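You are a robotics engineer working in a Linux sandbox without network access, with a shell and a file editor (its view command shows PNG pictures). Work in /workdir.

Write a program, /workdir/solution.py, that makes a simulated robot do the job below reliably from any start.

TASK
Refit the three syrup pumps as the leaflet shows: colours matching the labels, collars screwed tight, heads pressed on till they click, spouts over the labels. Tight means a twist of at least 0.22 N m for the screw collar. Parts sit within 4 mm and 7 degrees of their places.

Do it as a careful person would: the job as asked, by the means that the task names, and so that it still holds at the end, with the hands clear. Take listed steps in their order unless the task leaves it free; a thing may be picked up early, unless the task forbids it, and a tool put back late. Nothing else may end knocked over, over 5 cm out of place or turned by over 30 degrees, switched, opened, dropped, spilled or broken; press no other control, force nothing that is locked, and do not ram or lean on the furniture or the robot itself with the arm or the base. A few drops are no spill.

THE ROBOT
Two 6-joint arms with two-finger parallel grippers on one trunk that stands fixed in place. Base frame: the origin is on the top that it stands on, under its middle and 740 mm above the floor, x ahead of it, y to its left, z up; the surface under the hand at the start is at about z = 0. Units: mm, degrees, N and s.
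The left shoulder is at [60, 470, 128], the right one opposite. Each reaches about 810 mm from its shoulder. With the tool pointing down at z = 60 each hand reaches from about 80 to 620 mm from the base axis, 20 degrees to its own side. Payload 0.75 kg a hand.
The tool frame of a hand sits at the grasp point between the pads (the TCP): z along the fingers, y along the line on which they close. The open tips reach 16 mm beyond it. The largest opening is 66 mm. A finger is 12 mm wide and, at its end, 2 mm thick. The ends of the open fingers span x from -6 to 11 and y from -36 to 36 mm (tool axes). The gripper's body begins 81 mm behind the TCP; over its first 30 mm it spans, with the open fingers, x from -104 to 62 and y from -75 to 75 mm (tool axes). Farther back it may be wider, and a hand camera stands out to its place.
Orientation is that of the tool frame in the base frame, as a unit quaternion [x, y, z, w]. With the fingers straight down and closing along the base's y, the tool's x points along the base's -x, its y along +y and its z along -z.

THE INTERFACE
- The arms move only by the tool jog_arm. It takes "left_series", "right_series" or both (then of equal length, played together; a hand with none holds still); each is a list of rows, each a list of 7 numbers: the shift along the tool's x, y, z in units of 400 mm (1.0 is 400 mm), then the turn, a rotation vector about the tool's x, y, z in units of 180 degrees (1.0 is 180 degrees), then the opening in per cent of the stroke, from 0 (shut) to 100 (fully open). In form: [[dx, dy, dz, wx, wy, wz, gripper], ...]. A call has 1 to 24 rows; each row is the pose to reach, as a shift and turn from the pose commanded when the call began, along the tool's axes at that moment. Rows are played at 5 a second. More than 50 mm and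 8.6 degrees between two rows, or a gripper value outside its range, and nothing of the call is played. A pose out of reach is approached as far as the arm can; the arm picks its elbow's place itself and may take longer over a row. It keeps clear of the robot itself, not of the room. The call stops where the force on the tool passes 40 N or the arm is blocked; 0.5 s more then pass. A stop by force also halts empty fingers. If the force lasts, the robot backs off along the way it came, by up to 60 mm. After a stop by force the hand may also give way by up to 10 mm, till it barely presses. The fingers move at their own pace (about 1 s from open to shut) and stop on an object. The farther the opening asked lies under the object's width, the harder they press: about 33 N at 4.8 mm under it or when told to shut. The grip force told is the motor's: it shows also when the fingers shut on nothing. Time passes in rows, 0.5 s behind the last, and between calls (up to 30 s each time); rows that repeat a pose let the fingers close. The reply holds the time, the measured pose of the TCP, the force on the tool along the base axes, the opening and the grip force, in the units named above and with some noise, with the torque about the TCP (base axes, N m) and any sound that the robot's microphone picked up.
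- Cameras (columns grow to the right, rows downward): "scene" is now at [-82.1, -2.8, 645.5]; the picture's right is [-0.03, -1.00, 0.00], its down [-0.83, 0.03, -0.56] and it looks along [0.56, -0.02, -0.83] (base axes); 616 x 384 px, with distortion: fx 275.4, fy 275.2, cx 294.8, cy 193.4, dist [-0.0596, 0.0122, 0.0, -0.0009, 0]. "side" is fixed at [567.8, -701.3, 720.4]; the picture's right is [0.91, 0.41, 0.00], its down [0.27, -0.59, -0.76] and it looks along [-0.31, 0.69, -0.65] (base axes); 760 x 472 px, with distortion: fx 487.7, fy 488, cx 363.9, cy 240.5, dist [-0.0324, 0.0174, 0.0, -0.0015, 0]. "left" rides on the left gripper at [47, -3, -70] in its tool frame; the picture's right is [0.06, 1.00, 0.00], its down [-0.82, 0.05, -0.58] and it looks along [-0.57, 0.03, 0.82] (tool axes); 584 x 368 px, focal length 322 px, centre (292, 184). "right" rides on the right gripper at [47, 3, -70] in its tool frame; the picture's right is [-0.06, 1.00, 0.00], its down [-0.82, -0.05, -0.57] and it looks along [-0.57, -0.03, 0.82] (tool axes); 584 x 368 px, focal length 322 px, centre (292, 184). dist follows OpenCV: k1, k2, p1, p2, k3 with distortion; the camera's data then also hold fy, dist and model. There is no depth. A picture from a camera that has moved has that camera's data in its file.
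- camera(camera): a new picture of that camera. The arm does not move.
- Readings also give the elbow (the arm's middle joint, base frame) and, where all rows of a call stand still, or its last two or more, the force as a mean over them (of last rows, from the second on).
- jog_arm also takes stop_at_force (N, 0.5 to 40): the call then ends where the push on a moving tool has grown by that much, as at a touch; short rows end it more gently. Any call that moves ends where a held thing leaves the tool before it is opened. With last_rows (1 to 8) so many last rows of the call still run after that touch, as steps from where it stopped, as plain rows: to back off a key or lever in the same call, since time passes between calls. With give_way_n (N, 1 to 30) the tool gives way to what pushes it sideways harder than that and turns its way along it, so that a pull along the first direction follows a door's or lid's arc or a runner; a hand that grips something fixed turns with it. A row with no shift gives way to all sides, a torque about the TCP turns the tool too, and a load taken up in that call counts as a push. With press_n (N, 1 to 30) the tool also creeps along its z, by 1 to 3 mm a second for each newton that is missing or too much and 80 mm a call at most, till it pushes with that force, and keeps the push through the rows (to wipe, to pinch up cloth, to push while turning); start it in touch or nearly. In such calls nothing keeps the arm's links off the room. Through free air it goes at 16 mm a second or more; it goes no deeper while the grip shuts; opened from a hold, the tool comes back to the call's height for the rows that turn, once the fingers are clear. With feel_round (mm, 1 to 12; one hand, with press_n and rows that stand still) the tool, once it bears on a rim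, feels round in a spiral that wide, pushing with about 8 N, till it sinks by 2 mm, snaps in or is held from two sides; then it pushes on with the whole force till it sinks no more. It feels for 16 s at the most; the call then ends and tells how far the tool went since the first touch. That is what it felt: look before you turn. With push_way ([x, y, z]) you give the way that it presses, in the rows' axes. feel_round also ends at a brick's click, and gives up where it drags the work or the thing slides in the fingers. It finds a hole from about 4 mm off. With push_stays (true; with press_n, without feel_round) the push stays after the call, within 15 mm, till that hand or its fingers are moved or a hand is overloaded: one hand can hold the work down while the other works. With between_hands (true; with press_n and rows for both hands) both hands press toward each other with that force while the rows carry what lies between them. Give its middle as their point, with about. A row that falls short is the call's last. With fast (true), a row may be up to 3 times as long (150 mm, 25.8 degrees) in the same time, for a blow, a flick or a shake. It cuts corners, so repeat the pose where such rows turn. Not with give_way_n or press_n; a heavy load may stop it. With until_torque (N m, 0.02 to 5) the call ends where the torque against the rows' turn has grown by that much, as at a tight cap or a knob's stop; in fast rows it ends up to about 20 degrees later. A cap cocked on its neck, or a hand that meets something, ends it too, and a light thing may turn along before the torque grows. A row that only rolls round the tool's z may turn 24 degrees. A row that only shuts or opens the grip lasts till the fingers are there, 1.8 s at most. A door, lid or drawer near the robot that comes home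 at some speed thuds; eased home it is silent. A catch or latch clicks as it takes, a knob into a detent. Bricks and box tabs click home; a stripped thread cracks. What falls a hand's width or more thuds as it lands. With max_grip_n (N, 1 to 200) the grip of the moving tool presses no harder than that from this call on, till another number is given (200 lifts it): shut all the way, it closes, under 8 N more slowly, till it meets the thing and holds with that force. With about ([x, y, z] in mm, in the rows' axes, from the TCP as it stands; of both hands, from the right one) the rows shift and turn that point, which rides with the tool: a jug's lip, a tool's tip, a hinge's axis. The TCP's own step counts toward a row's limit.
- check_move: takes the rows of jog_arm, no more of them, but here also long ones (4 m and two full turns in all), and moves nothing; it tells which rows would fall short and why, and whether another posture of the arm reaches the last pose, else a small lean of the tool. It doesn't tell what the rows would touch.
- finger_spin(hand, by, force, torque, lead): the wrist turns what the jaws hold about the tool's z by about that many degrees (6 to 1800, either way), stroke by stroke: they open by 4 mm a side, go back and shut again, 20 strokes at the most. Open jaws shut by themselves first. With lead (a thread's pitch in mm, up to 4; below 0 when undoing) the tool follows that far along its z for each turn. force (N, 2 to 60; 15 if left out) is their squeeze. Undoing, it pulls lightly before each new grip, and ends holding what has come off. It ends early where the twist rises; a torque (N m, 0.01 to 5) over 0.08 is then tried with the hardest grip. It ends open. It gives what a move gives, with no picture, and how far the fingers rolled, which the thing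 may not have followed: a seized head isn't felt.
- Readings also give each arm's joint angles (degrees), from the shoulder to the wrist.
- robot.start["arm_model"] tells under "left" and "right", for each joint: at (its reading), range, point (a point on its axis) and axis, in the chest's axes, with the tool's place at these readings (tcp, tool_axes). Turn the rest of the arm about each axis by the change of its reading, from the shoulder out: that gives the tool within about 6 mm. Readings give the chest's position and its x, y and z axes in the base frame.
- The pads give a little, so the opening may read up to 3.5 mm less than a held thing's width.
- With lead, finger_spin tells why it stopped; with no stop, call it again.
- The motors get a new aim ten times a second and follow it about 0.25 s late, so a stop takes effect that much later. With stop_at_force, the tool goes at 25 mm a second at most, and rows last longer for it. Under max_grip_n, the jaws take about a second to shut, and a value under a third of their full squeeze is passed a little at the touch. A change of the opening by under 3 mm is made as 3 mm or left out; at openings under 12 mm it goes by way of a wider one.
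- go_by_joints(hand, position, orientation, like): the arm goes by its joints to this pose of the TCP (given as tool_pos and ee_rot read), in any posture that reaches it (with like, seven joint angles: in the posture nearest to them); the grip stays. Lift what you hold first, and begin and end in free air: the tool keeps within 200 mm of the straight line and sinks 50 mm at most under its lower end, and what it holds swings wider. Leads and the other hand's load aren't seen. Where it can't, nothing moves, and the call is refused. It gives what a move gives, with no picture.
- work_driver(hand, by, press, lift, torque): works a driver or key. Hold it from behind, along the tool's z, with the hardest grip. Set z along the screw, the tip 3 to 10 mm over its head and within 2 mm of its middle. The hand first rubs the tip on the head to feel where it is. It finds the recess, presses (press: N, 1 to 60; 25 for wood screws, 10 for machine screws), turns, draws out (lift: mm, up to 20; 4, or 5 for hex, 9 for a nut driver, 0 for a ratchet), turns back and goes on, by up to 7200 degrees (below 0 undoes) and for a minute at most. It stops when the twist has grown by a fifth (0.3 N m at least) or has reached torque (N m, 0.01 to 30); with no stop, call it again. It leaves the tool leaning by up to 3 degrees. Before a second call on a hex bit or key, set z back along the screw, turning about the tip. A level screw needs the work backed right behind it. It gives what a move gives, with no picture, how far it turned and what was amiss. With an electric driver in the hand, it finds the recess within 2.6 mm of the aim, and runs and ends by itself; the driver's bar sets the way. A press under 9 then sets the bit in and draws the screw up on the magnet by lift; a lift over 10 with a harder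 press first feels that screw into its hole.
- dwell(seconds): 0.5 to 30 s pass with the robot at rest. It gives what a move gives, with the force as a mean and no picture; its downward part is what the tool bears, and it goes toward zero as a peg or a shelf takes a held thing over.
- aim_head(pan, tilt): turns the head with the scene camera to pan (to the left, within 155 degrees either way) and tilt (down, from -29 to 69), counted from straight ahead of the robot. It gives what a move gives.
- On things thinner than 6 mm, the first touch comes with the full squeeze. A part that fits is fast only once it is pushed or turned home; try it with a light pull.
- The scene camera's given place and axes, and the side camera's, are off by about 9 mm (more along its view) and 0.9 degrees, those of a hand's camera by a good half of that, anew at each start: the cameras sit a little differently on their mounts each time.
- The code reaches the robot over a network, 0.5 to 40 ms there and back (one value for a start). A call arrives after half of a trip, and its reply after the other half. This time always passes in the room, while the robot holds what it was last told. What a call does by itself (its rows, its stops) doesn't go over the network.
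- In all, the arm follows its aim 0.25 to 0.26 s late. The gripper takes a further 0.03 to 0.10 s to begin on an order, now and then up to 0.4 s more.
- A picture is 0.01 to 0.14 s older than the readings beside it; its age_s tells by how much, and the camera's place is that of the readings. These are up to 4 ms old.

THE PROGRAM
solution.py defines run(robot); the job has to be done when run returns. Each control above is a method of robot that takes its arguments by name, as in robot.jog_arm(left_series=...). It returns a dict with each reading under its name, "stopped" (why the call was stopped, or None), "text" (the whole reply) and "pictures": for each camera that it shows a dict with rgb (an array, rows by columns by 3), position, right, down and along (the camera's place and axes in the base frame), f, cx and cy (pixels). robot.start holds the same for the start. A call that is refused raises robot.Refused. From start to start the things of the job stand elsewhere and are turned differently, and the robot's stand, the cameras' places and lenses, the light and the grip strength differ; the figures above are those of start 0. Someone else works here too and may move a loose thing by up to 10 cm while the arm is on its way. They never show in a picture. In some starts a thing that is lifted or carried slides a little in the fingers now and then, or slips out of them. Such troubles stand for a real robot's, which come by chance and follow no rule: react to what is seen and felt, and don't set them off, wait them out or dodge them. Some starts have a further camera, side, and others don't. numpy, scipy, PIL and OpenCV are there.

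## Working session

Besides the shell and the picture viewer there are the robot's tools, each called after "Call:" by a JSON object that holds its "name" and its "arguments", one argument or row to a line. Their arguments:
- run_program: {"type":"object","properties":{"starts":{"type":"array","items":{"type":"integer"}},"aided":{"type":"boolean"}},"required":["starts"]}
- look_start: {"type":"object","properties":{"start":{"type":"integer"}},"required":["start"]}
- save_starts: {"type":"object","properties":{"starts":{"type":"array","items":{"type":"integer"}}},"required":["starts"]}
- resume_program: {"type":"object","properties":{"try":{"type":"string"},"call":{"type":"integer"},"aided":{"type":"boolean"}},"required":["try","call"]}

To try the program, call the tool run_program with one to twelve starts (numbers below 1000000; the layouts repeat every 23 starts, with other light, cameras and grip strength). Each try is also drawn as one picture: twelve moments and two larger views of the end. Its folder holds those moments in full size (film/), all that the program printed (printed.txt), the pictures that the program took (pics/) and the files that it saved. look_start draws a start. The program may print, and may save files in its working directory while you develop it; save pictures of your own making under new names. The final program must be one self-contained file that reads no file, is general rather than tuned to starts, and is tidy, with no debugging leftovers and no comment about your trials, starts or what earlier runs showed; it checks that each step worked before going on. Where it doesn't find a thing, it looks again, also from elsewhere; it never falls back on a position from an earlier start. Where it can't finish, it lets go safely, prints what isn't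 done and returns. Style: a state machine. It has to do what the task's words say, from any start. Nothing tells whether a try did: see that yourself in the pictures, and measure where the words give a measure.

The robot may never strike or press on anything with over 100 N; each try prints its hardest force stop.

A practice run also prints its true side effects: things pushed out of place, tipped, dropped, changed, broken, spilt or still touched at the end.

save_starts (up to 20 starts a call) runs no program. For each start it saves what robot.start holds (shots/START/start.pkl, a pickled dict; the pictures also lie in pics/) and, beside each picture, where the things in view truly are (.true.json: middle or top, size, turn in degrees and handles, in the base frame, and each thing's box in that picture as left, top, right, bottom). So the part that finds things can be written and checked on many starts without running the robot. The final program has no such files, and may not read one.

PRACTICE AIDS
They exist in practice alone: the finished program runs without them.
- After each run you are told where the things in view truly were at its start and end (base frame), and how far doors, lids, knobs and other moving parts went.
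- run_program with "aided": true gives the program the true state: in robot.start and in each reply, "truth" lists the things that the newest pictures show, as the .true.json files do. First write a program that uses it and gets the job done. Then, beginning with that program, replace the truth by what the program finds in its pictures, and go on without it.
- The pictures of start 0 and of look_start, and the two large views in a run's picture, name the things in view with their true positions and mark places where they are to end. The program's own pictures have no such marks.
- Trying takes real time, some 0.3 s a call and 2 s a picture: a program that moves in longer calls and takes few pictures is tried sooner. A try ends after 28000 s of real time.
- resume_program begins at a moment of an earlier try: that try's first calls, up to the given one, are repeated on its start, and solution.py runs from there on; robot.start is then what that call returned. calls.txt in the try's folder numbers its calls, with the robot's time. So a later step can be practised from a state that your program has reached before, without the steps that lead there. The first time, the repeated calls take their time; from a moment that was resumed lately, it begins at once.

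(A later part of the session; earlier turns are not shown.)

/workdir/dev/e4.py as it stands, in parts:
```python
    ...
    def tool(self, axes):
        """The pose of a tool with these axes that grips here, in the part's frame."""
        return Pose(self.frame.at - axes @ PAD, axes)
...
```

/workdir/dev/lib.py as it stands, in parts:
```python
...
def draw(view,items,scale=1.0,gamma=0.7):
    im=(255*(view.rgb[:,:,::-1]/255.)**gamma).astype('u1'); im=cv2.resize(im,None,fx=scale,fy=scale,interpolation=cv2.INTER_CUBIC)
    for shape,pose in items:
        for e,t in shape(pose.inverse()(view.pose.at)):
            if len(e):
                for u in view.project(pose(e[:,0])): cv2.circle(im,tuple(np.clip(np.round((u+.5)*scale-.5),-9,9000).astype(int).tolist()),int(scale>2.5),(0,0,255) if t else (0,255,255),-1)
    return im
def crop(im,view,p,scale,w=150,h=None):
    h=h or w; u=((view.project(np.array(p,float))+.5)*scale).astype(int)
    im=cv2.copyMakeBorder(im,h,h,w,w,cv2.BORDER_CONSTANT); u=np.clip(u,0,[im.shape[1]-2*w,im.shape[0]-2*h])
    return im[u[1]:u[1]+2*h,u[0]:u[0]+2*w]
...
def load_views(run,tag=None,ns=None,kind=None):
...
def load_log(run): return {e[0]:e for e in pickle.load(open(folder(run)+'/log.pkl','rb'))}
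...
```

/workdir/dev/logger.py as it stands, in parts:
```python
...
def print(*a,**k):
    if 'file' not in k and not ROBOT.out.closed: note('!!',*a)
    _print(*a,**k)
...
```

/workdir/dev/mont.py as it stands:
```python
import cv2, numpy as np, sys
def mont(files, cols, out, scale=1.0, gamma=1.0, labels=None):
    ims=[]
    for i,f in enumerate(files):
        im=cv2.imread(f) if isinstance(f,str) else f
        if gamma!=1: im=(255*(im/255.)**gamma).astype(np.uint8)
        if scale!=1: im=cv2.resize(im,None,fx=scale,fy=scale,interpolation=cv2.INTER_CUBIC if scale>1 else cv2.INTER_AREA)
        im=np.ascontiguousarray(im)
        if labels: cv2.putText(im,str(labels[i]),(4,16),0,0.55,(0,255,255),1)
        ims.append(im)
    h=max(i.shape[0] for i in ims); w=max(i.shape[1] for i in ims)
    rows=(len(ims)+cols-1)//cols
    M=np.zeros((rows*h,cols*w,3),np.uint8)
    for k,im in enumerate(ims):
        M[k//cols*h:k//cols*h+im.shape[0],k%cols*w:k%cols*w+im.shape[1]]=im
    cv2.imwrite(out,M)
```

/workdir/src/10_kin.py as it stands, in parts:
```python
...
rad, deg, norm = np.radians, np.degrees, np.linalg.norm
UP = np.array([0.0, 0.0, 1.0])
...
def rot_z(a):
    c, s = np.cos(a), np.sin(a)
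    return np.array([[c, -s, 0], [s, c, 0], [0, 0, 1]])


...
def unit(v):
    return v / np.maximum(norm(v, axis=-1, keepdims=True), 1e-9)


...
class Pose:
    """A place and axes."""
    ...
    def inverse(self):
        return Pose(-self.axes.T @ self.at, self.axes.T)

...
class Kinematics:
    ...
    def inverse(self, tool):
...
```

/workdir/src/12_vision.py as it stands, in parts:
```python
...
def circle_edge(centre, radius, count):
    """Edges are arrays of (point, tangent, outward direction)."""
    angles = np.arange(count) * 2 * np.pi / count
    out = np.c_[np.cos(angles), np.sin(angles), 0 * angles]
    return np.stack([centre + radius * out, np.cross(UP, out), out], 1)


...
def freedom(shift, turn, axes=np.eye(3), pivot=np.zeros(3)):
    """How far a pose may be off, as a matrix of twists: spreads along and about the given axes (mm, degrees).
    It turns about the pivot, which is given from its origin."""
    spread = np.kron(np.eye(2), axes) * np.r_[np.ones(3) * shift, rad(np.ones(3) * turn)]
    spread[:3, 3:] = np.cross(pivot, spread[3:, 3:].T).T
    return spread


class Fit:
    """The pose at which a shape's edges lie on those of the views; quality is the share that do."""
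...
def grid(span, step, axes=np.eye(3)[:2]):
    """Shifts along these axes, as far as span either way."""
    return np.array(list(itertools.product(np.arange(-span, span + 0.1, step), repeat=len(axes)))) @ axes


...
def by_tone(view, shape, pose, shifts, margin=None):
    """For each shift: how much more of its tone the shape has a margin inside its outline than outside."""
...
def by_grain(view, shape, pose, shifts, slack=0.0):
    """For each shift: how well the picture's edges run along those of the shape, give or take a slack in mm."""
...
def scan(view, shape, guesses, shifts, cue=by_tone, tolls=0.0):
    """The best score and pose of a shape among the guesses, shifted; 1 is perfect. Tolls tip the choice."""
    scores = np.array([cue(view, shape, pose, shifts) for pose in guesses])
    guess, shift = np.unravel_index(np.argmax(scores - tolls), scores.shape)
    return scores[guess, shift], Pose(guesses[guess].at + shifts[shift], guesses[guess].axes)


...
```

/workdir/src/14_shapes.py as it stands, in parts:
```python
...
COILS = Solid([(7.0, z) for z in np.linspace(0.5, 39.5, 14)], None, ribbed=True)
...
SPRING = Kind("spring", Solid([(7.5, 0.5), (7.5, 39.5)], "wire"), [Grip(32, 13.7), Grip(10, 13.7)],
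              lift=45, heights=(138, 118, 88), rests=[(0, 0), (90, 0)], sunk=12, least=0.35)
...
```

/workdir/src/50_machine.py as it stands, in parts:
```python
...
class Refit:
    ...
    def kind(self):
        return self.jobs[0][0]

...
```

Call:
{"name": "run_program", "arguments": {
  "starts": [6,9,10,11],
  "aided": true
}}

```text
start 6: the program ran to its end; ended at 1393 s after 720 calls; force stops 0; side effects: none; picture: runs/021_start6/film.png
truly, at the start (base frame, mm): pump barrel middle [404.0, 369.0, 66.0], turned -76.0 degrees; pump spring middle [212.0, 370.0, 33.0], turned -69.0 degrees; orange plunger middle [178.0, 292.0, 31.0], turned -69.0 degrees; pump barrel middle [419.0, 310.0, 66.0], turned -76.0 degrees; pump spring middle [234.0, 314.0, 33.0], turned -69.0 degrees; green plunger middle [200.0, 237.0, 31.0], turned -69.0 degrees; pump barrel middle [433.0, 252.0, 66.0], turned -76.0 degrees; pump spring middle [256.0, 258.0, 33.0], turned -69.0 degrees; pink plunger middle [156.0, 348.0, 31.0], turned -69.0 degrees; screw collar middle [100.0, -222.0, 18.0], turned 103.0 degrees; orange pump head middle [281.0, -408.0, 12.0], turned -144.0 degrees; screw collar middle [219.0, -211.0, 18.0], turned 75.0 degrees; green pump head middle [323.0, -191.0, 12.0], turned -76.0 degrees; screw collar middle [164.0, -342.0, 18.0], turned 62.0 degrees; pink pump head middle [433.0, -211.0, 12.0], turned -92.0 degrees; syrup station middle [235.0, 0.0, 59.0], turned -90.0 degrees
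truly, at the end (base frame, mm): pump barrel middle [236.0, 0.0, 84.0], turned -121.0 degrees; pump spring middle [236.0, -1.0, 108.0], turned -127.0 degrees; orange plunger middle [235.0, 91.0, 154.0], turned -77.0 degrees; pump barrel middle [235.0, 91.0, 84.0], turned -113.0 degrees; pump spring middle [235.0, 91.0, 108.0], turned -88.0 degrees; green plunger middle [236.0, 0.0, 154.0], turned -84.0 degrees; pump barrel middle [299.0, 159.0, 11.0], turned 37.0 degrees; pump spring middle [246.0, -71.0, 19.0], turned -26.0 degrees; pink plunger middle [203.0, -101.0, 19.0], turned 158.0 degrees; screw collar middle [100.0, -222.0, 18.0], turned 103.0 degrees; orange pump head middle [281.0, -408.0, 12.0], turned -144.0 degrees; screw collar middle [219.0, -211.0, 18.0], turned 75.0 degrees; green pump head middle [323.0, -191.0, 12.0], turned -76.0 degrees; screw collar middle [164.0, -342.0, 18.0], turned 62.0 degrees; pink pump head middle [433.0, -211.0, 12.0], turned -92.0 degrees; drying stand middle [419.0, 310.0, 50.0], turned -76.0 degrees
carry: SABOTAGE barrel at [177. -12. 269.]
pick: the fingers haven't caught the spring
pick: the fingers haven't caught the spring
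carry: SABOTAGE spring at [270. -17. 218.]
check: the spring isn't on the pink pump
carry: SABOTAGE orange plunger at [190. 181. 187.]
check: the orange plunger isn't on the orange pump
check: the pink plunger isn't on the pink pump
search: no pink plunger is to be seen
search: no pink plunger is to be seen
Not done: pink plunger (pink pump), collar (orange pump), collar (green pump), collar (pink pump), orange head (orange pump), green head (green pump), pink head (pink pump)
calls 720 real 814 cpu 153

start 9: the program ran to its end; ended at 2078 s after 813 calls; force stops 1, the hardest at 48 N; side effects: barrel stand tipped; picture: runs/021_start9/film.png
truly, at the start (base frame, mm): pump barrel middle [395.0, 269.0, 66.0], turned -75.0 degrees; pump spring middle [196.0, 387.0, 33.0], turned -55.0 degrees; orange plunger middle [181.0, 304.0, 31.0], turned -55.0 degrees; pump barrel middle [411.0, 211.0, 66.0], turned -75.0 degrees; pump spring middle [230.0, 338.0, 33.0], turned -55.0 degrees; green plunger middle [215.0, 255.0, 31.0], turned -55.0 degrees; pump barrel middle [427.0, 153.0, 66.0], turned -75.0 degrees; pump spring middle [265.0, 289.0, 33.0], turned -55.0 degrees; pink plunger middle [147.0, 353.0, 31.0], turned -55.0 degrees; screw collar middle [96.0, -179.0, 18.0], turned 59.0 degrees; orange pump head middle [417.0, -363.0, 12.0], turned -143.0 degrees; screw collar middle [183.0, -316.0, 18.0], turned 85.0 degrees; green pump head middle [248.0, -192.0, 12.0], turned -127.0 degrees; screw collar middle [108.0, -308.0, 18.0], turned 56.0 degrees; pink pump head middle [296.0, -259.0, 12.0], turned -81.0 degrees; drying stand middle [411.0, 211.0, 50.0], turned -75.0 degrees
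truly, at the end (base frame, mm): pump barrel middle [235.0, -91.0, 84.0], turned 29.0 degrees; pump spring middle [234.0, -1.0, 108.0], turned -66.0 degrees; orange plunger middle [185.0, 305.0, 31.0], turned -56.0 degrees; pump barrel middle [236.0, 91.0, 84.0], turned -148.0 degrees; pump spring middle [236.0, 90.0, 108.0], turned -132.0 degrees; green plunger middle [212.0, 275.0, 18.0], turned -163.0 degrees; pump barrel middle [235.0, -1.0, 84.0], turned -145.0 degrees; pump spring middle [235.0, -92.0, 108.0], turned -22.0 degrees; pink plunger middle [150.0, 354.0, 31.0], turned -56.0 degrees; screw collar middle [96.0, -179.0, 18.0], turned 59.0 degrees; orange pump head middle [417.0, -363.0, 12.0], turned -143.0 degrees; screw collar middle [183.0, -316.0, 18.0], turned 85.0 degrees; green pump head middle [248.0, -192.0, 12.0], turned -127.0 degrees; screw collar middle [108.0, -308.0, 18.0], turned 56.0 degrees; pink pump head middle [296.0, -259.0, 12.0], turned -81.0 degrees; peg board middle [209.0, 321.0, 13.0], turned -56.0 degrees
carry: SABOTAGE barrel at [169.  98. 249.]
check: the barrel isn't on the orange pump
carry: the station has been moved
carry: the station has been moved
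approach: the spring has moved
approach: the left arm didn't get there: stopped in row 3 (left hand): the force on the tool passed its limit at 48 N (the readings are from after the stop); the commanded pose is now the measured one
approach: the spring isn't where it was
carry: SABOTAGE spring at [248. 314. 148.]
check: the spring isn't on the green pump
approach: the spring isn't where it was
approach: the spring isn't where it was
check: the spring isn't on the pink pump
approach: the spring isn't where it was
approach: the spring isn't where it was
approach: the spring isn't where it was
approach: the spring isn't where it was
approach: the spring isn't where it was
search: no spring is to be seen
Not done: spring (pink pump), orange plunger (orange pump), green plunger (green pump), pink plunger (pink pump), collar (orange pump), collar (green pump), collar (pink pump), orange head (orange pump), green head (green pump), pink head (pink pump)
calls 813 real 1584 cpu 668

start 10: the program ran to its end; ended at 589 s after 323 calls; force stops 0; side effects: none; picture: runs/021_start10/film.png
truly, at the start (base frame, mm): pump barrel middle [380.0, 344.0, 66.0], turned -72.0 degrees; pump spring middle [240.0, 357.0, 33.0], turned -113.0 degrees; orange plunger middle [161.0, 325.0, 31.0], turned -113.0 degrees; pump barrel middle [399.0, 287.0, 66.0], turned -72.0 degrees; pump spring middle [217.0, 302.0, 33.0], turned -113.0 degrees; green plunger middle [138.0, 270.0, 31.0], turned -113.0 degrees; pump barrel middle [418.0, 230.0, 66.0], turned -72.0 degrees; pump spring middle [194.0, 247.0, 33.0], turned -113.0 degrees; pink plunger middle [184.0, 380.0, 31.0], turned -113.0 degrees; screw collar middle [75.0, -205.0, 18.0], turned 85.0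 degrees; orange pump head middle [418.0, -345.0, 12.0], turned -77.0 degrees; screw collar middle [167.0, -290.0, 18.0], turned 92.0 degrees; green pump head middle [292.0, -211.0, 12.0], turned -95.0 degrees; screw collar middle [78.0, -313.0, 18.0], turned 117.0 degrees; pink pump head middle [269.0, -296.0, 12.0], turned -83.0 degrees; leaflet middle [512.0, -60.0, 133.0], turned -77.0 degrees
truly, at the end (base frame, mm): pump barrel middle [235.0, 90.0, 84.0], turned -113.0 degrees; pump spring middle [235.0, 89.0, 108.0], turned -154.0 degrees; orange plunger middle [160.0, 325.0, 31.0], turned -113.0 degrees; pump barrel middle [234.0, 1.0, 84.0], turned -109.0 degrees; pump spring middle [255.0, 227.0, 20.0], turned -121.0 degrees; green plunger middle [137.0, 270.0, 31.0], turned -112.0 degrees; pump barrel middle [236.0, -90.0, 84.0], turned -76.0 degrees; pump spring middle [235.0, 1.0, 108.0], turned -140.0 degrees; pink plunger middle [183.0, 381.0, 31.0], turned -113.0 degrees; screw collar middle [75.0, -205.0, 18.0], turned 85.0 degrees; orange pump head middle [418.0, -345.0, 12.0], turned -77.0 degrees; screw collar middle [167.0, -290.0, 18.0], turned 92.0 degrees; green pump head middle [292.0, -211.0, 12.0], turned -95.0 degrees; screw collar middle [78.0, -313.0, 18.0], turned 117.0 degrees; pink pump head middle [269.0, -296.0, 12.0], turned -83.0 degrees; drying stand middle [398.0, 287.0, 50.0], turned -72.0 degrees
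carry: SABOTAGE barrel at [345.  91. 259.]
check: the barrel isn't on the pink pump
carry: SABOTAGE spring at [288. 154. 184.]
check: the spring isn't on the green pump
approach: the spring isn't where it was
approach: the spring isn't where it was
approach: the spring isn't where it was
approach: the spring isn't where it was
approach: the spring isn't where it was
approach: the spring isn't where it was
approach: the spring isn't where it was
approach: the spring isn't where it was
approach: the spring isn't where it was
approach: the spring isn't where it was
Not done: spring (pink pump), orange plunger (orange pump), green plunger (green pump), pink plunger (pink pump), collar (orange pump), collar (green pump), collar (pink pump), orange head (orange pump), green head (green pump), pink head (pink pump)
calls 323 real 376 cpu 94

start 11: the program ran to its end; ended at 652 s after 308 calls; force stops 0; side effects: none; picture: runs/021_start11/film.png
truly, at the start (base frame, mm): pump barrel middle [409.0, 299.0, 66.0], turned -76.0 degrees; pump spring middle [213.0, 300.0, 33.0], turned -125.0 degrees; orange plunger middle [129.0, 286.0, 31.0], turned -125.0 degrees; pump barrel middle [424.0, 240.0, 66.0], turned -76.0 degrees; pump spring middle [178.0, 251.0, 33.0], turned -125.0 degrees; green plunger middle [95.0, 236.0, 31.0], turned -125.0 degrees; pump barrel middle [438.0, 182.0, 66.0], turned -76.0 degrees; pump spring middle [144.0, 202.0, 33.0], turned -125.0 degrees; pink plunger middle [164.0, 335.0, 31.0], turned -125.0 degrees; screw collar middle [228.0, -215.0, 18.0], turned 90.0 degrees; orange pump head middle [381.0, -375.0, 12.0], turned -115.0 degrees; screw collar middle [70.0, -256.0, 18.0], turned 111.0 degrees;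 green pump head middle [362.0, -195.0, 12.0], turned -112.0 degrees; screw collar middle [175.0, -288.0, 18.0], turned 108.0 degrees; pink pump head middle [275.0, -301.0, 12.0], turned -51.0 degrees; syrup station middle [235.0, 0.0, 59.0], turned -90.0 degrees
truly, at the end (base frame, mm): pump barrel middle [236.0, -90.0, 84.0], turned -65.0 degrees; pump spring middle [213.0, 300.0, 33.0], turned -126.0 degrees; orange plunger middle [129.0, 285.0, 31.0], turned -125.0 degrees; pump barrel middle [234.0, 90.0, 84.0], turned -94.0 degrees; pump spring middle [178.0, 251.0, 33.0], turned -125.0 degrees; green plunger middle [113.0, 228.0, 18.0], turned -113.0 degrees; pump barrel middle [234.0, 0.0, 84.0], turned -130.0 degrees; pump spring middle [152.0, 130.0, 7.0], turned 167.0 degrees; pink plunger middle [164.0, 334.0, 31.0], turned -125.0 degrees; screw collar middle [228.0, -215.0, 18.0], turned 90.0 degrees; orange pump head middle [381.0, -375.0, 12.0], turned -115.0 degrees; screw collar middle [70.0, -256.0, 18.0], turned 111.0 degrees; green pump head middle [362.0, -195.0, 12.0], turned -112.0 degrees; screw collar middle [175.0, -288.0, 18.0], turned 108.0 degrees; pink pump head middle [275.0, -301.0, 12.0], turned -51.0 degrees; drying stand middle [424.0, 240.0, 50.0], turned -76.0 degrees
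carry: SABOTAGE barrel at [300. 152. 247.]
check: the barrel isn't on the orange pump
carry: SABOTAGE spring at [164. 103. 222.]
check: the spring isn't on the orange pump
approach: the spring needs another grasp
choose: no grasp for the spring
approach: the spring needs another grasp
choose: no grasp for the spring
approach: the spring needs another grasp
choose: no grasp for the spring
approach: the spring needs another grasp
choose: no grasp for the spring
Not done: spring (orange pump), spring (green pump), spring (pink pump), orange plunger (orange pump), green plunger (green pump), pink plunger (pink pump), collar (orange pump), collar (green pump), collar (pink pump), orange head (orange pump), green head (green pump), pink head (pink pump)
calls 308 real 396 cpu 101
```

```bash
cd /workdir && grep -n "SABOTAGE\|!!" runs/021_start6/notes.txt | cut -c1-120 | head -12; W=170 dev/nt 021_start6 118 215
```

```text
78:117 !! carry: SABOTAGE barrel at [177. -12. 269.]
106:134 !! pick: the fingers haven't caught the spring
175:184 !! pick: the fingers haven't caught the spring
198:198 !! carry: SABOTAGE spring at [270. -17. 218.]
210:207 !! check: the spring isn't on the pink pump
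277:275 !! carry: SABOTAGE orange plunger at [190. 181. 187.]
286:282 !! check: the orange plunger isn't on the orange pump
411:397 !! check: the pink plunger isn't on the pink pump
583:564 !! search: no pink plunger is to be seen
743:714 !! search: no pink plunger is to be seen
746:720 !! Not done: pink plunger (pink pump), collar (orange pump), collar (green pump), collar (pink pump), orange hea
747:720 !! calls 720 real 814 cpu 153
120 station 99 0.94 [-1.   0.8  1.   0.   0.   0.3]
120 mouth seen 0.08
124 station 149 0.89 [ 1.1 -1.1 -1.2  0.   0.  -0.3]
124 mouth seen 0.48
124 sits [-1. -1. -3.  0.  0.  0.]
124 == search
126 see stand 0.92 0.91 [415.  313.    0.1] -76.26
126 see board 0.80 0.94 [202.4 306.4   0.1] -68.65
126 see collar 0.52 0.34 [134.2 436.9   0. ] 0.00
126 see collar 0.62 0.71 [ 161.7 -341.     0.1] 1.30
126 see orange head 0.66 0.88 [ 288.5 -419.9   -0.2] 126.32
126 see green head 0.82 0.69 [ 337.2 -184.9   -0.2] 120.97
126 see pink head 0.79 0.85 [ 447.7 -209.4   -0.2] 174.13
128 see board 0.81 0.92 [203.8 303.3  -0.2] -68.68
128 slots []
128 slots [('pink plunger', 0.62), ('spring', 0.68), ('orange plunger', 0.64), ('spring', 0.57), ('green plunger', 0.84), ('spring', 0.66)]
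128 plan spring orange [249.6 262.3  13. ] 0.02 left [ 0.  0. 32.] [ 0.  0. -1.] None
130 holder board 28 0.85 [ 0.2 -0.1  0.4]
130 sighted 0.78 0.37 [-0.4 -0.1 -0.   0.   0.   0. ]
132 second 0.37 [ 0.1 -0.2  0.   0.   0.  -0. ]
133 == pick
134 >> stopped in row 2 (left hand): the held thing left the tool; the commanded pose is now the measured one
134 !! pick: the fingers haven't caught the spring
134 == recover
136 plan spring orange [227.8 314.2  13. ] 0.02 left [ 0.  0. 32.] [ 0.  0. -1.] None
138 holder board 37 0.93 [ 3.1 -4.1  0.3]
138 sighted 0.81 0.37 [ 4.2 -1.7 -0.   0.   0.   0. ]
140 second 0.41 [ 0.6 -0.4 -0.   0.   0.  -0. ]
141 == pick
142 gripped 14.00 [ 0.  -0.9  4.6]
145 held 0.62 0.48 [-1.8  0.1 -1.4] [ 0.1  0.5 -0.1]
145 station 172 0.92 [ 0.2 -0.1  0.   0.   0.  -0.1]
145 guide 0.54 140 0.74 [0.7 0.3 0.1]
147 held 0.61 0.54 [-1.  -0.  -0.7] [ 0.  -0.4  0. ]
147 guide 0.50 100 0.60 [-0.3  1.7  0.1]
150 mouth [-0.8  0.4  3.6] [-0.3  1.7  0. ]
151 in 13 [-0.  -2.3 14.2] [ 1.4 -0.6  0.6] None
152 in -2 [-0.6  0.4 -2.7] [-0.5 -1.2  1.1] None
155 station 155 0.95 [ 0.1 -0.   0.2  0.   0.   0.1]
155 mouth seen 0.76
155 coils 0.46
155 sits [0. 0. 0. 0. 0. 0.]
155 plan spring green [208.  366.1  13. ] 0.86 left [ 0.  0. 32.] [ 0.  0. -1.] None
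157 holder board 22 0.96 [ 2.4 -3.1  0.2]
157 sighted 0.79 0.51 [ 0.8  1.6 -0.   0.   0.  -0.1]
159 second 0.46 [ 1.1 -0.  -0.   0.   0.  -0.5]
160 == pick
161 gripped 14.00 [ 1.8 -1.4  4.3]
164 held 0.71 0.62 [-1.3  0.1 -2.7] [ 0.  -0.9  0.2]
164 station 95 0.90 [-0.3  0.2  0.2  0.   0.  -0.2]
164 guide 0.54 106 0.58 [-0.4  0.5  0.2]
166 held 0.58 0.46 [1.4 0.1 0. ] [0.  2.  0.4]
166 guide 0.49 89 0.59 [-0.9  0.5  0.2]
168 mouth [-0.2  0.2  4.3] [-0.9  0.5  0. ]
169 in 13 [-1.5 -0.9 16.2] [ 1.7 -3.   1.2] None
170 in -2 [-0.8  0.4 -2.7] [-1.6 -1.2  9. ] None
173 station 119 0.96 [ 0.4 -0.1 -0.1  0.   0.   0.2]
173 mouth seen 0.74
173 coils 0.57
173 sits [0. 0. 0. 0. 0. 0.]
173 == search
176 see stand 0.90 0.92 [415.  313.    0.1] -76.22
176 see board 0.80 0.97 [203.9 303.4   0. ] -68.65
176 see collar 0.49 0.38 [134.8 437.8   0.1] 0.00
176 see collar 0.61 0.75 [ 161.9 -341.1    0.1] 1.22
176 see orange head 0.65 0.89 [ 288.4 -419.9   -0.2] 126.06
176 see green head 0.81 0.68 [ 337.4 -184.4   -0.3] 120.65
176 see pink head 0.76 0.83 [ 447.1 -209.3    0.1] 172.82
178 see board 0.86 0.91 [205.5 299.9  -0.6] -68.75
178 slots []
178 slots [('pink plunger', 0.0), ('orange plunger', 0.96), ('green plunger', 0.78), ('spring', 0.69)]
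178 plan spring pink [251.2 257.8  13. ] 1.48 left [ 0.  0. 32.] [ 0.3  0.1 -0.9] None
180 holder board 24 0.75 [-0.6  0.   0.1]
180 sighted 0.78 0.40 [-3.3  6.3 -0.   0.   0.   0. ]
182 second 0.38 [-0.1  0.3 -0.   0.   0.  -0. ]
183 == pick
184 !! pick: the fingers haven't caught the spring
184 == recover
186 == search
188 see stand 0.92 0.93 [415.  313.    0.1] -76.13
188 see board 0.83 0.99 [203.8 303.3   0.1] -68.60
188 see collar 0.50 0.34 [133.9 436.2  -0.1] -0.00
188 see collar 0.62 0.75 [ 161.8 -340.9    0.1] 0.95
188 see orange head 0.65 0.90 [ 288.4 -419.8   -0.2] 126.25
188 see green head 0.83 0.69 [ 337.2 -184.9   -0.3] 120.51
188 see pink head 0.79 0.84 [ 447.8 -209.4   -0.2] 173.67
190 see board 0.89 0.94 [205.3 299.9  -0.4] -68.69
190 slots []
190 slots [('pink plunger', 0.58), ('orange plunger', 0.89), ('green plunger', 0.76), ('spring', 0.72)]
190 plan spring pink [256.  253.9  13. ] 1.49 left [ 0.  0. 32.] [ 0.3  0.1 -0.9] None
192 holder board 23 0.77 [0.1 0.3 0.2]
192 sighted 0.84 0.40 [-4.1  6.7 -0.   0.   0.  -0.4]
194 second 0.37 [ 0.7 -0.7 -0.   0.   0.  -1.2]
195 == pick
196 gripped 14.00 [-1.3 -0.6 -0.8]
198 !! carry: SABOTAGE spring at [270. -17. 218.]
198 == recover
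201 station 83 0.97 [-1.   1.   0.9  0.   0.   0.2]
201 mouth seen 0.10
201 coils False
203 station 88 0.98 [ 0.4 -0.3 -0.3  0.   0.  -0.1]
203 mouth seen 0.19
203 coils False
207 station 208 0.92 [ 0.3 -0.8 -0.8  0.   0.  -0.1]
207 mouth seen 0.16
207 coils False
207 !! check: the spring isn't on the pink pump
207 == recover
209 == search
211 see stand 0.92 0.91 [415.1 313.    0.1] -76.18
211 see board 0.85 0.99 [202.8 304.1   0. ] -68.57
211 see collar 0.50 0.33 [134.3 437.3   0.1] 0.00
211 see collar 0.60 0.75 [ 161.8 -341.     0.1] 0.78
211 see orange head 0.66 0.86 [ 288.3 -419.8   -0.2] 126.14
211 see green head 0.82 0.73 [ 337.2 -184.6   -0.2] -166.92
211 see pink head 0.78 0.86 [ 448.1 -209.5   -0.1] 173.20
213 see board 0.96 0.87 [204.5 301.1  -0.5] -68.71
213 slots []
213 slots [('pink plunger', 0.7), ('orange plunger', 0.5), ('green plunger', 0.8)]
213 hints spring [(np.float64(0.37), array([212., 371.,   0.])), (np.float64(0.31), array([234., 314.,   0.])), (np.float64(0.29), array([297., 125.,   0.]))]
215 located spring [(np.float64(0.49), 8), (np.float64(0.28), 91)]
```

View /workdir/runs/021_start6/film.png

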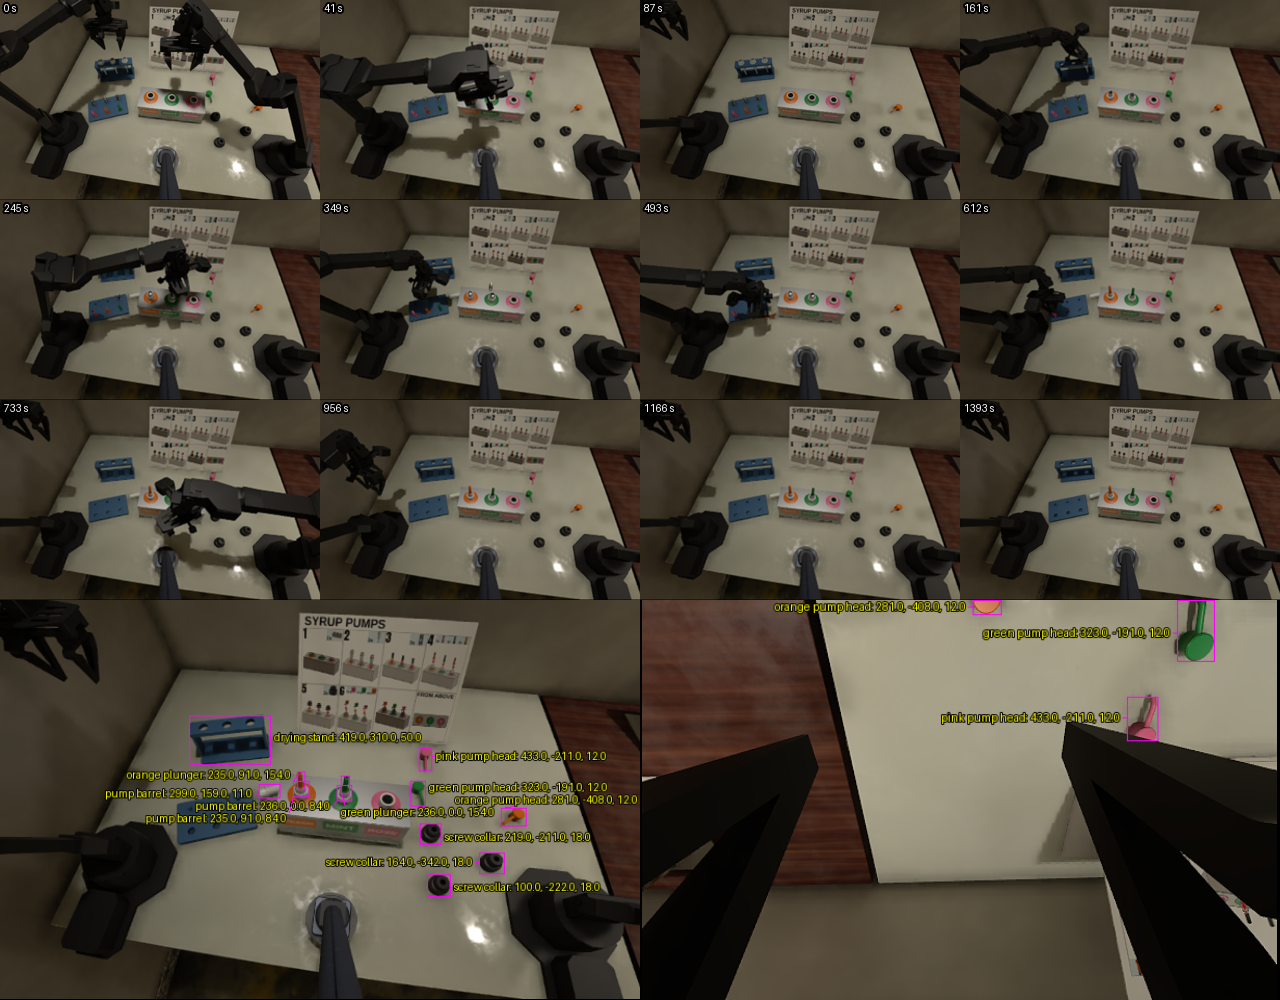

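```bash
cd /workdir/dev && cat > g2.py <<'EOF'
from lib import *
run=sys.argv[1]; L=load_log(run)
for n in range(int(sys.argv[2]),int(sys.argv[3])+1):
    _,name,kw,r=L[n]
    if name=='camera': 
        if len(sys.argv)>4: print(n,'cam',[(t['name'][-6:],t['centre'],t['tilt']) for t in r.get('truth',[]) if sys.argv[4] in t['name']])
        continue
    s='left' if 'left_series' in kw else 'right'
    print(n,s,len(kw.get(s+'_series',[])),'open %.0f'%(kw[s+'_series'][-1][6]*.66),r[s+'_tool_pos'],'gap',r[s+'_finger_gap'],'grip',r[s+'_grip_force'],'F',r[s+'_wrist_force'],(r.get('stopped') or '')[:70],[l for l in r['text'].split('\n') if l.startswith('heard')])
EOF
python3 g2.py 021_start6 128 143 spring; python3 g2.py 021_start6 180 186 spring;  python3 g2.py 021_start6 192 197 spring
cat > g3.py <<'EOF'
from lib import *
run=sys.argv[1]; ims=[]
for v in load_views(run,ns=list(map(int,sys.argv[3:]))):
    it=[(v.kind.shape,v.thing)] if v.thing and v.tag=='approach' else [(v.kind.shape,v.tool*v.held)] if v.held else []
    im=draw(v,it,float(sys.argv[2])); cv2.putText(im,str(v.n)+' '+v.tag,(5,20),0,.6,(255,255,0)); ims.append(im)
mont(ims,int(1300/ims[0].shape[1]) or 1,'m1.png')
EOF
python3 g3.py 021_start6 1.05 130 132 180 182 192 194
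```

```text
128 cam [('spring', [212.0, 370.0, 33.0], 0), ('spring', [234.0, 314.0, 33.0], 0), ('spring', [256.0, 258.0, 33.0], 0)]
129 left 5 open 32 [252.7, 260.0, 101.1] gap 31.9 grip 0.1 F [0.4, 0.0, 1.4]  []
130 cam [('spring', [212.0, 370.0, 33.0], 0), ('spring', [234.0, 314.0, 33.0], 0), ('spring', [256.0, 258.0, 33.0], 0)]
131 left 5 open 32 [256.6, 257.8, 71.6] gap 31.9 grip 0.1 F [0.6, 0.2, 0.2]  []
132 cam [('spring', [212.0, 370.0, 33.0], 0), ('spring', [234.0, 314.0, 33.0], 0), ('spring', [256.0, 258.0, 33.0], 0)]
133 left 6 open 32 [254.1, 258.9, 53.6] gap 31.9 grip 0.0 F [1.1, -0.3, 0.3]  []
134 left 3 open 0 [253.0, 258.8, 53.3] gap 0.0 grip 26.3 F [0.8, 0.4, 1.0] stopped in row 2 (left hand): the held thing left the tool; the comman []
135 left 3 open 0 [253.2, 258.4, 53.2] gap 0.0 grip 26.0 F [0.3, 0.1, 1.3]  []
136 left 3 open 32 [253.3, 258.8, 53.2] gap 31.9 grip 0.1 F [-0.9, 0.4, -0.7]  []
137 left 4 open 32 [236.2, 308.5, 102.1] gap 31.9 grip 0.1 F [1.8, -1.9, 0.1]  []
138 cam [('spring', [216.0, 366.0, 33.0], 0), ('spring', [237.0, 310.0, 33.0], 0), ('spring', [258.0, 254.0, 33.0], 0)]
139 left 5 open 32 [235.8, 310.4, 70.0] gap 31.9 grip 0.0 F [-0.5, -0.3, 0.2]  []
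140 cam [('spring', [216.0, 366.0, 33.0], 0), ('spring', [237.0, 310.0, 33.0], 0), ('spring', [258.0, 254.0, 33.0], 0)]
141 left 5 open 32 [239.2, 307.5, 57.3] gap 31.9 grip 0.1 F [-0.6, -1.4, 0.6]  []
142 left 3 open 0 [239.1, 307.7, 56.4] gap 14.0 grip 33.1 F [0.0, -0.9, 4.6]  []
143 left 7 open 0 [239.9, 310.8, 100.5] gap 14.0 grip 33.5 F [-0.9, 0.6, -1.7]  []
180 cam [('spring', [236.0, 0.0, 108.0], 0), ('spring', [235.0, 91.0, 108.0], 0), ('spring', [256.0, 255.0, 33.0], 0)]
181 left 5 open 32 [247.2, 267.1, 67.4] gap 31.9 grip 0.1 F [0.2, -0.2, 1.5]  []
182 cam [('spring', [236.0, 0.0, 108.0], 0), ('spring', [235.0, 91.0, 108.0], 0), ('spring', [256.0, 255.0, 33.0], 0)]
183 left 5 open 32 [249.5, 263.1, 56.4] gap 31.9 grip 0.0 F [0.8, 0.4, 0.1]  []
184 left 3 open 0 [248.9, 262.7, 55.3] gap 0.0 grip 26.1 F [1.0, -0.3, 1.1]  []
185 left 3 open 0 [248.8, 262.8, 55.2] gap 0.0 grip 25.9 F [1.0, -0.2, 1.3]  []
186 left 3 open 32 [248.0, 263.3, 54.9] gap 31.9 grip 0.2 F [0.4, 1.2, -0.1]  []
192 cam [('spring', [236.0, 0.0, 108.0], 0), ('spring', [235.0, 91.0, 108.0], 0), ('spring', [257.0, 256.0, 33.0], 0)]
193 left 4 open 32 [251.0, 264.8, 67.6] gap 31.9 grip 0.0 F [-0.8, -0.9, 0.3]  []
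194 cam [('spring', [236.0, 0.0, 108.0], 0), ('spring', [235.0, 91.0, 108.0], 0), ('spring', [257.0, 256.0, 33.0], 0)]
195 left 5 open 32 [253.7, 258.1, 55.3] gap 31.9 grip 0.1 F [-1.5, 1.3, -0.1]  []
196 left 3 open 0 [254.1, 257.9, 55.4] gap 14.0 grip 32.7 F [-1.3, -0.6, -0.8]  []
197 left 7 open 0 [253.1, 259.8, 101.4] gap 14.0 grip 33.0 F [0.5, 0.4, -1.5]  []
```

View /workdir/dev/m1.png

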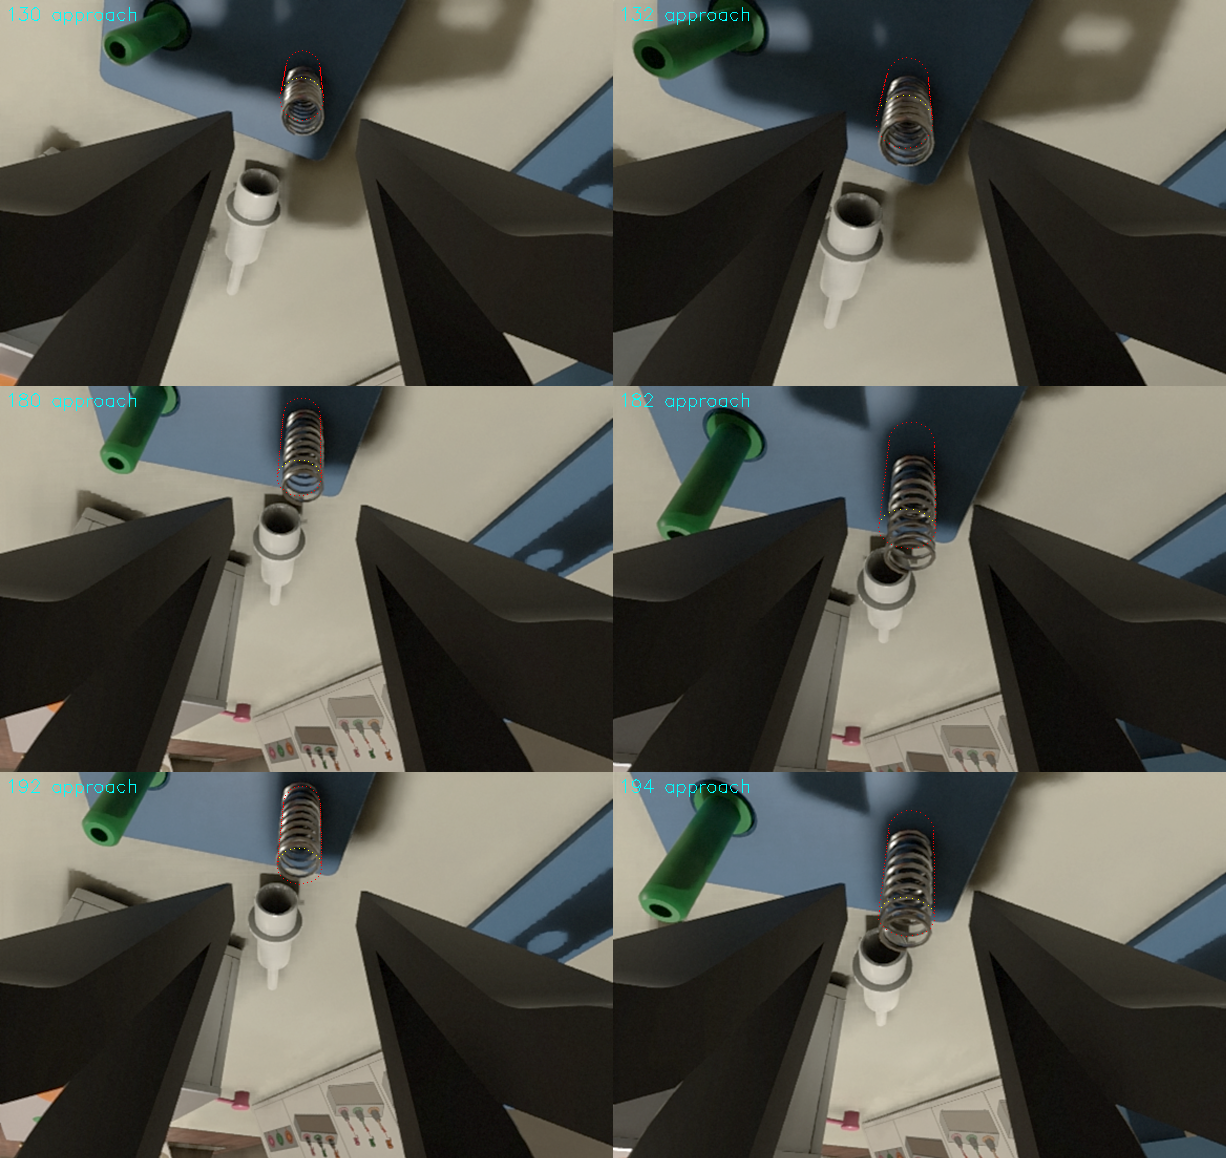

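```bash
cd /workdir/dev && cat > g4.py <<'EOF'
from lib import *
ims=[]
for run in ('021_start6','021_start9','021_start10','021_start11'):
    V=[v for v in load_views(run,'approach',kind='spring')][:4]
    for v in V[1::2]: ims.append(crop(draw(v,[],3.0),v,v.thing(20*UP),3.0,160,240))
mont(ims,4,'m1.png')
EOF
python3 g4.py
```

```text
(no output)
```

View /workdir/dev/m1.png

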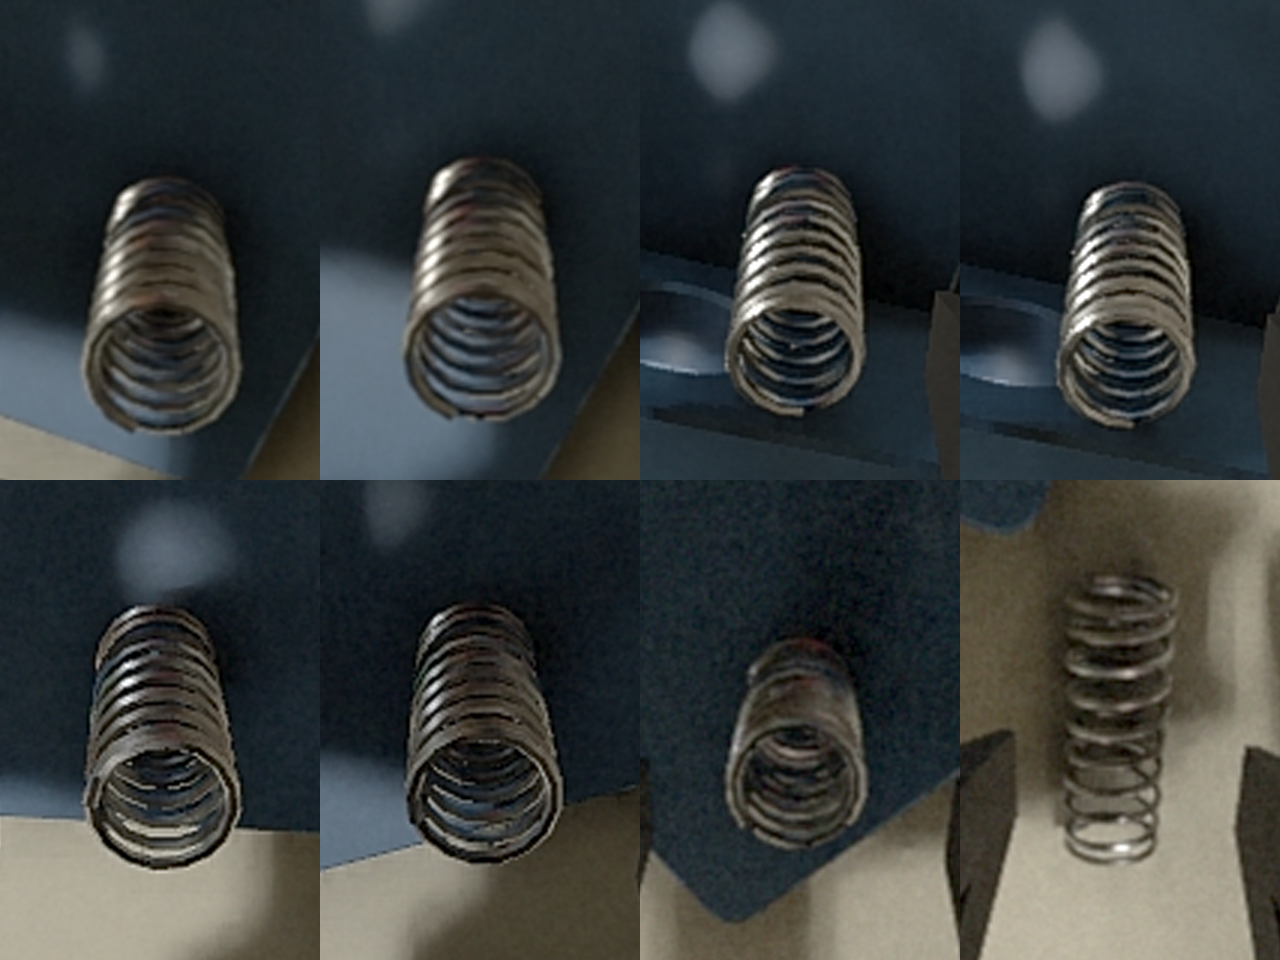

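```bash
cd /workdir/dev && cat > s3.py <<'EOF'
from lib import *
def truth_in_mine(v,L,name):
    T=L[v.n][3].get('truth') or []
    st=[t for e in L.values() for t in (e[3].get('truth') or []) if 'station' in t['name']][0]
    F=Pose(v.station.at*[1,1,0],v.station.axes)*Pose(np.array(st['centre'])*[1,1,0],rot_z(rad(st['yaw']+90))).inverse()
    return [(F(np.array(t['centre'],float)),t['tilt']) for t in T if name in t['name']]
def wires(eye):
    near=np.vstack([e for e,_ in COILS(eye)])
    E=np.vstack([circle_edge(z*UP,6.8,24) for z in np.linspace(0.5,39.5,14)]); p=E[:,0]; rays=eye-p
    end=39.5 if eye[2]>20 else .5
    m=p+rays*((end-p[:,2])/rays[:,2])[:,None]
    far=E[(norm(m[:,:2],axis=1)<5.8)&(rays[:,2]*(end-p[:,2])>0)]
    return [(np.vstack([near,far]),None)]
def est(v,pose):
    sh=grid(10,1); out={}
    s,p=scan(v,SPRING.stored,[pose],grid(15,1.5)); out['old']=(s,Fit([v],SPRING.stored,p,freedom((2.5,2.5,.2),0),(4,3,2)).pose)
    out['tone']=scan(v,SPRING.shape,[pose],sh,lambda *a:by_tone(*a,1.6))
    out['like']=scan([v],SPRING,[pose],sh,likeness)
    out['like+F']=(0,Fit([v],SPRING.shape,out['like'][1],freedom((2.5,2.5,.2),0),(4,3,2)).pose)
    out['coil']=scan(v,COILS,[pose],sh,lambda *a:by_grain(*a,1.0))
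    out['wires']=scan(v,wires,[pose],sh,lambda *a:by_grain(*a,1.0))
    out['wires.6']=scan(v,wires,[pose],sh,lambda *a:by_grain(*a,.6))
    out['w+t']=scan(v,wires,[pose],sh,lambda v,s,p,sh:(by_grain(v,s,p,sh,.8)*2+by_tone(v,SPRING.shape,p,sh,1.6))/3)
    return out
if __name__=='__main__':
  R={}
  for run in ('020_start4','020_start5','020_start7','020_start8','021_start6','021_start9','021_start10','021_start11'):
    L=load_log(run)
    for v in load_views(run,'approach',kind='spring'):
        T=[c for c,tilt in truth_in_mine(v,L,'spring') if tilt<3 and abs(c[2]-33)<2 and norm(c-v.thing(20*UP))<15]
        if not T: continue
        pose=Pose(T[0]-20*UP); fw=unit(-v.tool.axes[:,0]*[1,1,0]); 
        for k,(s,p) in est(v,pose).items(): d=p.at-pose.at; R.setdefault(k,[]).append((s,d@fw,d@np.cross(UP,fw)))
  for k,r in R.items(): r=np.array(r); print(k,len(r),'score min %.2f mean %.2f'%(r[:,0].min(),r[:,0].mean()),'fw %.1f+-%.1f'%(r[:,1].mean(),r[:,1].std()),np.sort(r[:,1])[[0,1,2,-3,-2,-1]].round(1),'side %.1f+-%.1f'%(r[:,2].mean(),r[:,2].std()))
EOF
python3 s3.py
```

```text
old 55 score min 0.47 mean 0.82 fw -1.7+-3.4 [-11.8 -10.2  -9.    1.5   1.7   1.9] side 0.2+-0.6
tone 55 score min 0.54 mean 0.87 fw 0.7+-1.1 [-1.4 -1.4 -1.1  2.8  2.8  2.8] side 0.4+-0.6
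like 55 score min 0.53 mean 0.73 fw 0.6+-1.1 [-1.4 -1.4 -1.1  2.8  2.8  2.8] side 0.4+-0.6
like+F 55 score min 0.00 mean 0.00 fw 0.8+-0.9 [-1.1 -1.  -0.8  2.1  2.2  2.7] side 0.3+-0.5
coil 55 score min 0.49 mean 0.62 fw -0.6+-2.1 [-6.2 -5.1 -4.5  2.8  2.8  2.8] side 0.3+-0.7
wires 55 score min 0.48 mean 0.62 fw 1.1+-1.9 [-5.1 -3.1 -2.7  3.6  3.6  3.6] side 0.5+-0.6
wires.6 55 score min 0.48 mean 0.64 fw 0.9+-1.7 [-5.1 -2.7 -2.2  3.   3.2  3.6] side 0.5+-0.7
w+t 55 score min 0.52 mean 0.70 fw 0.9+-1.0 [-1.1 -1.  -1.   2.8  2.8  2.8] side 0.4+-0.6
```

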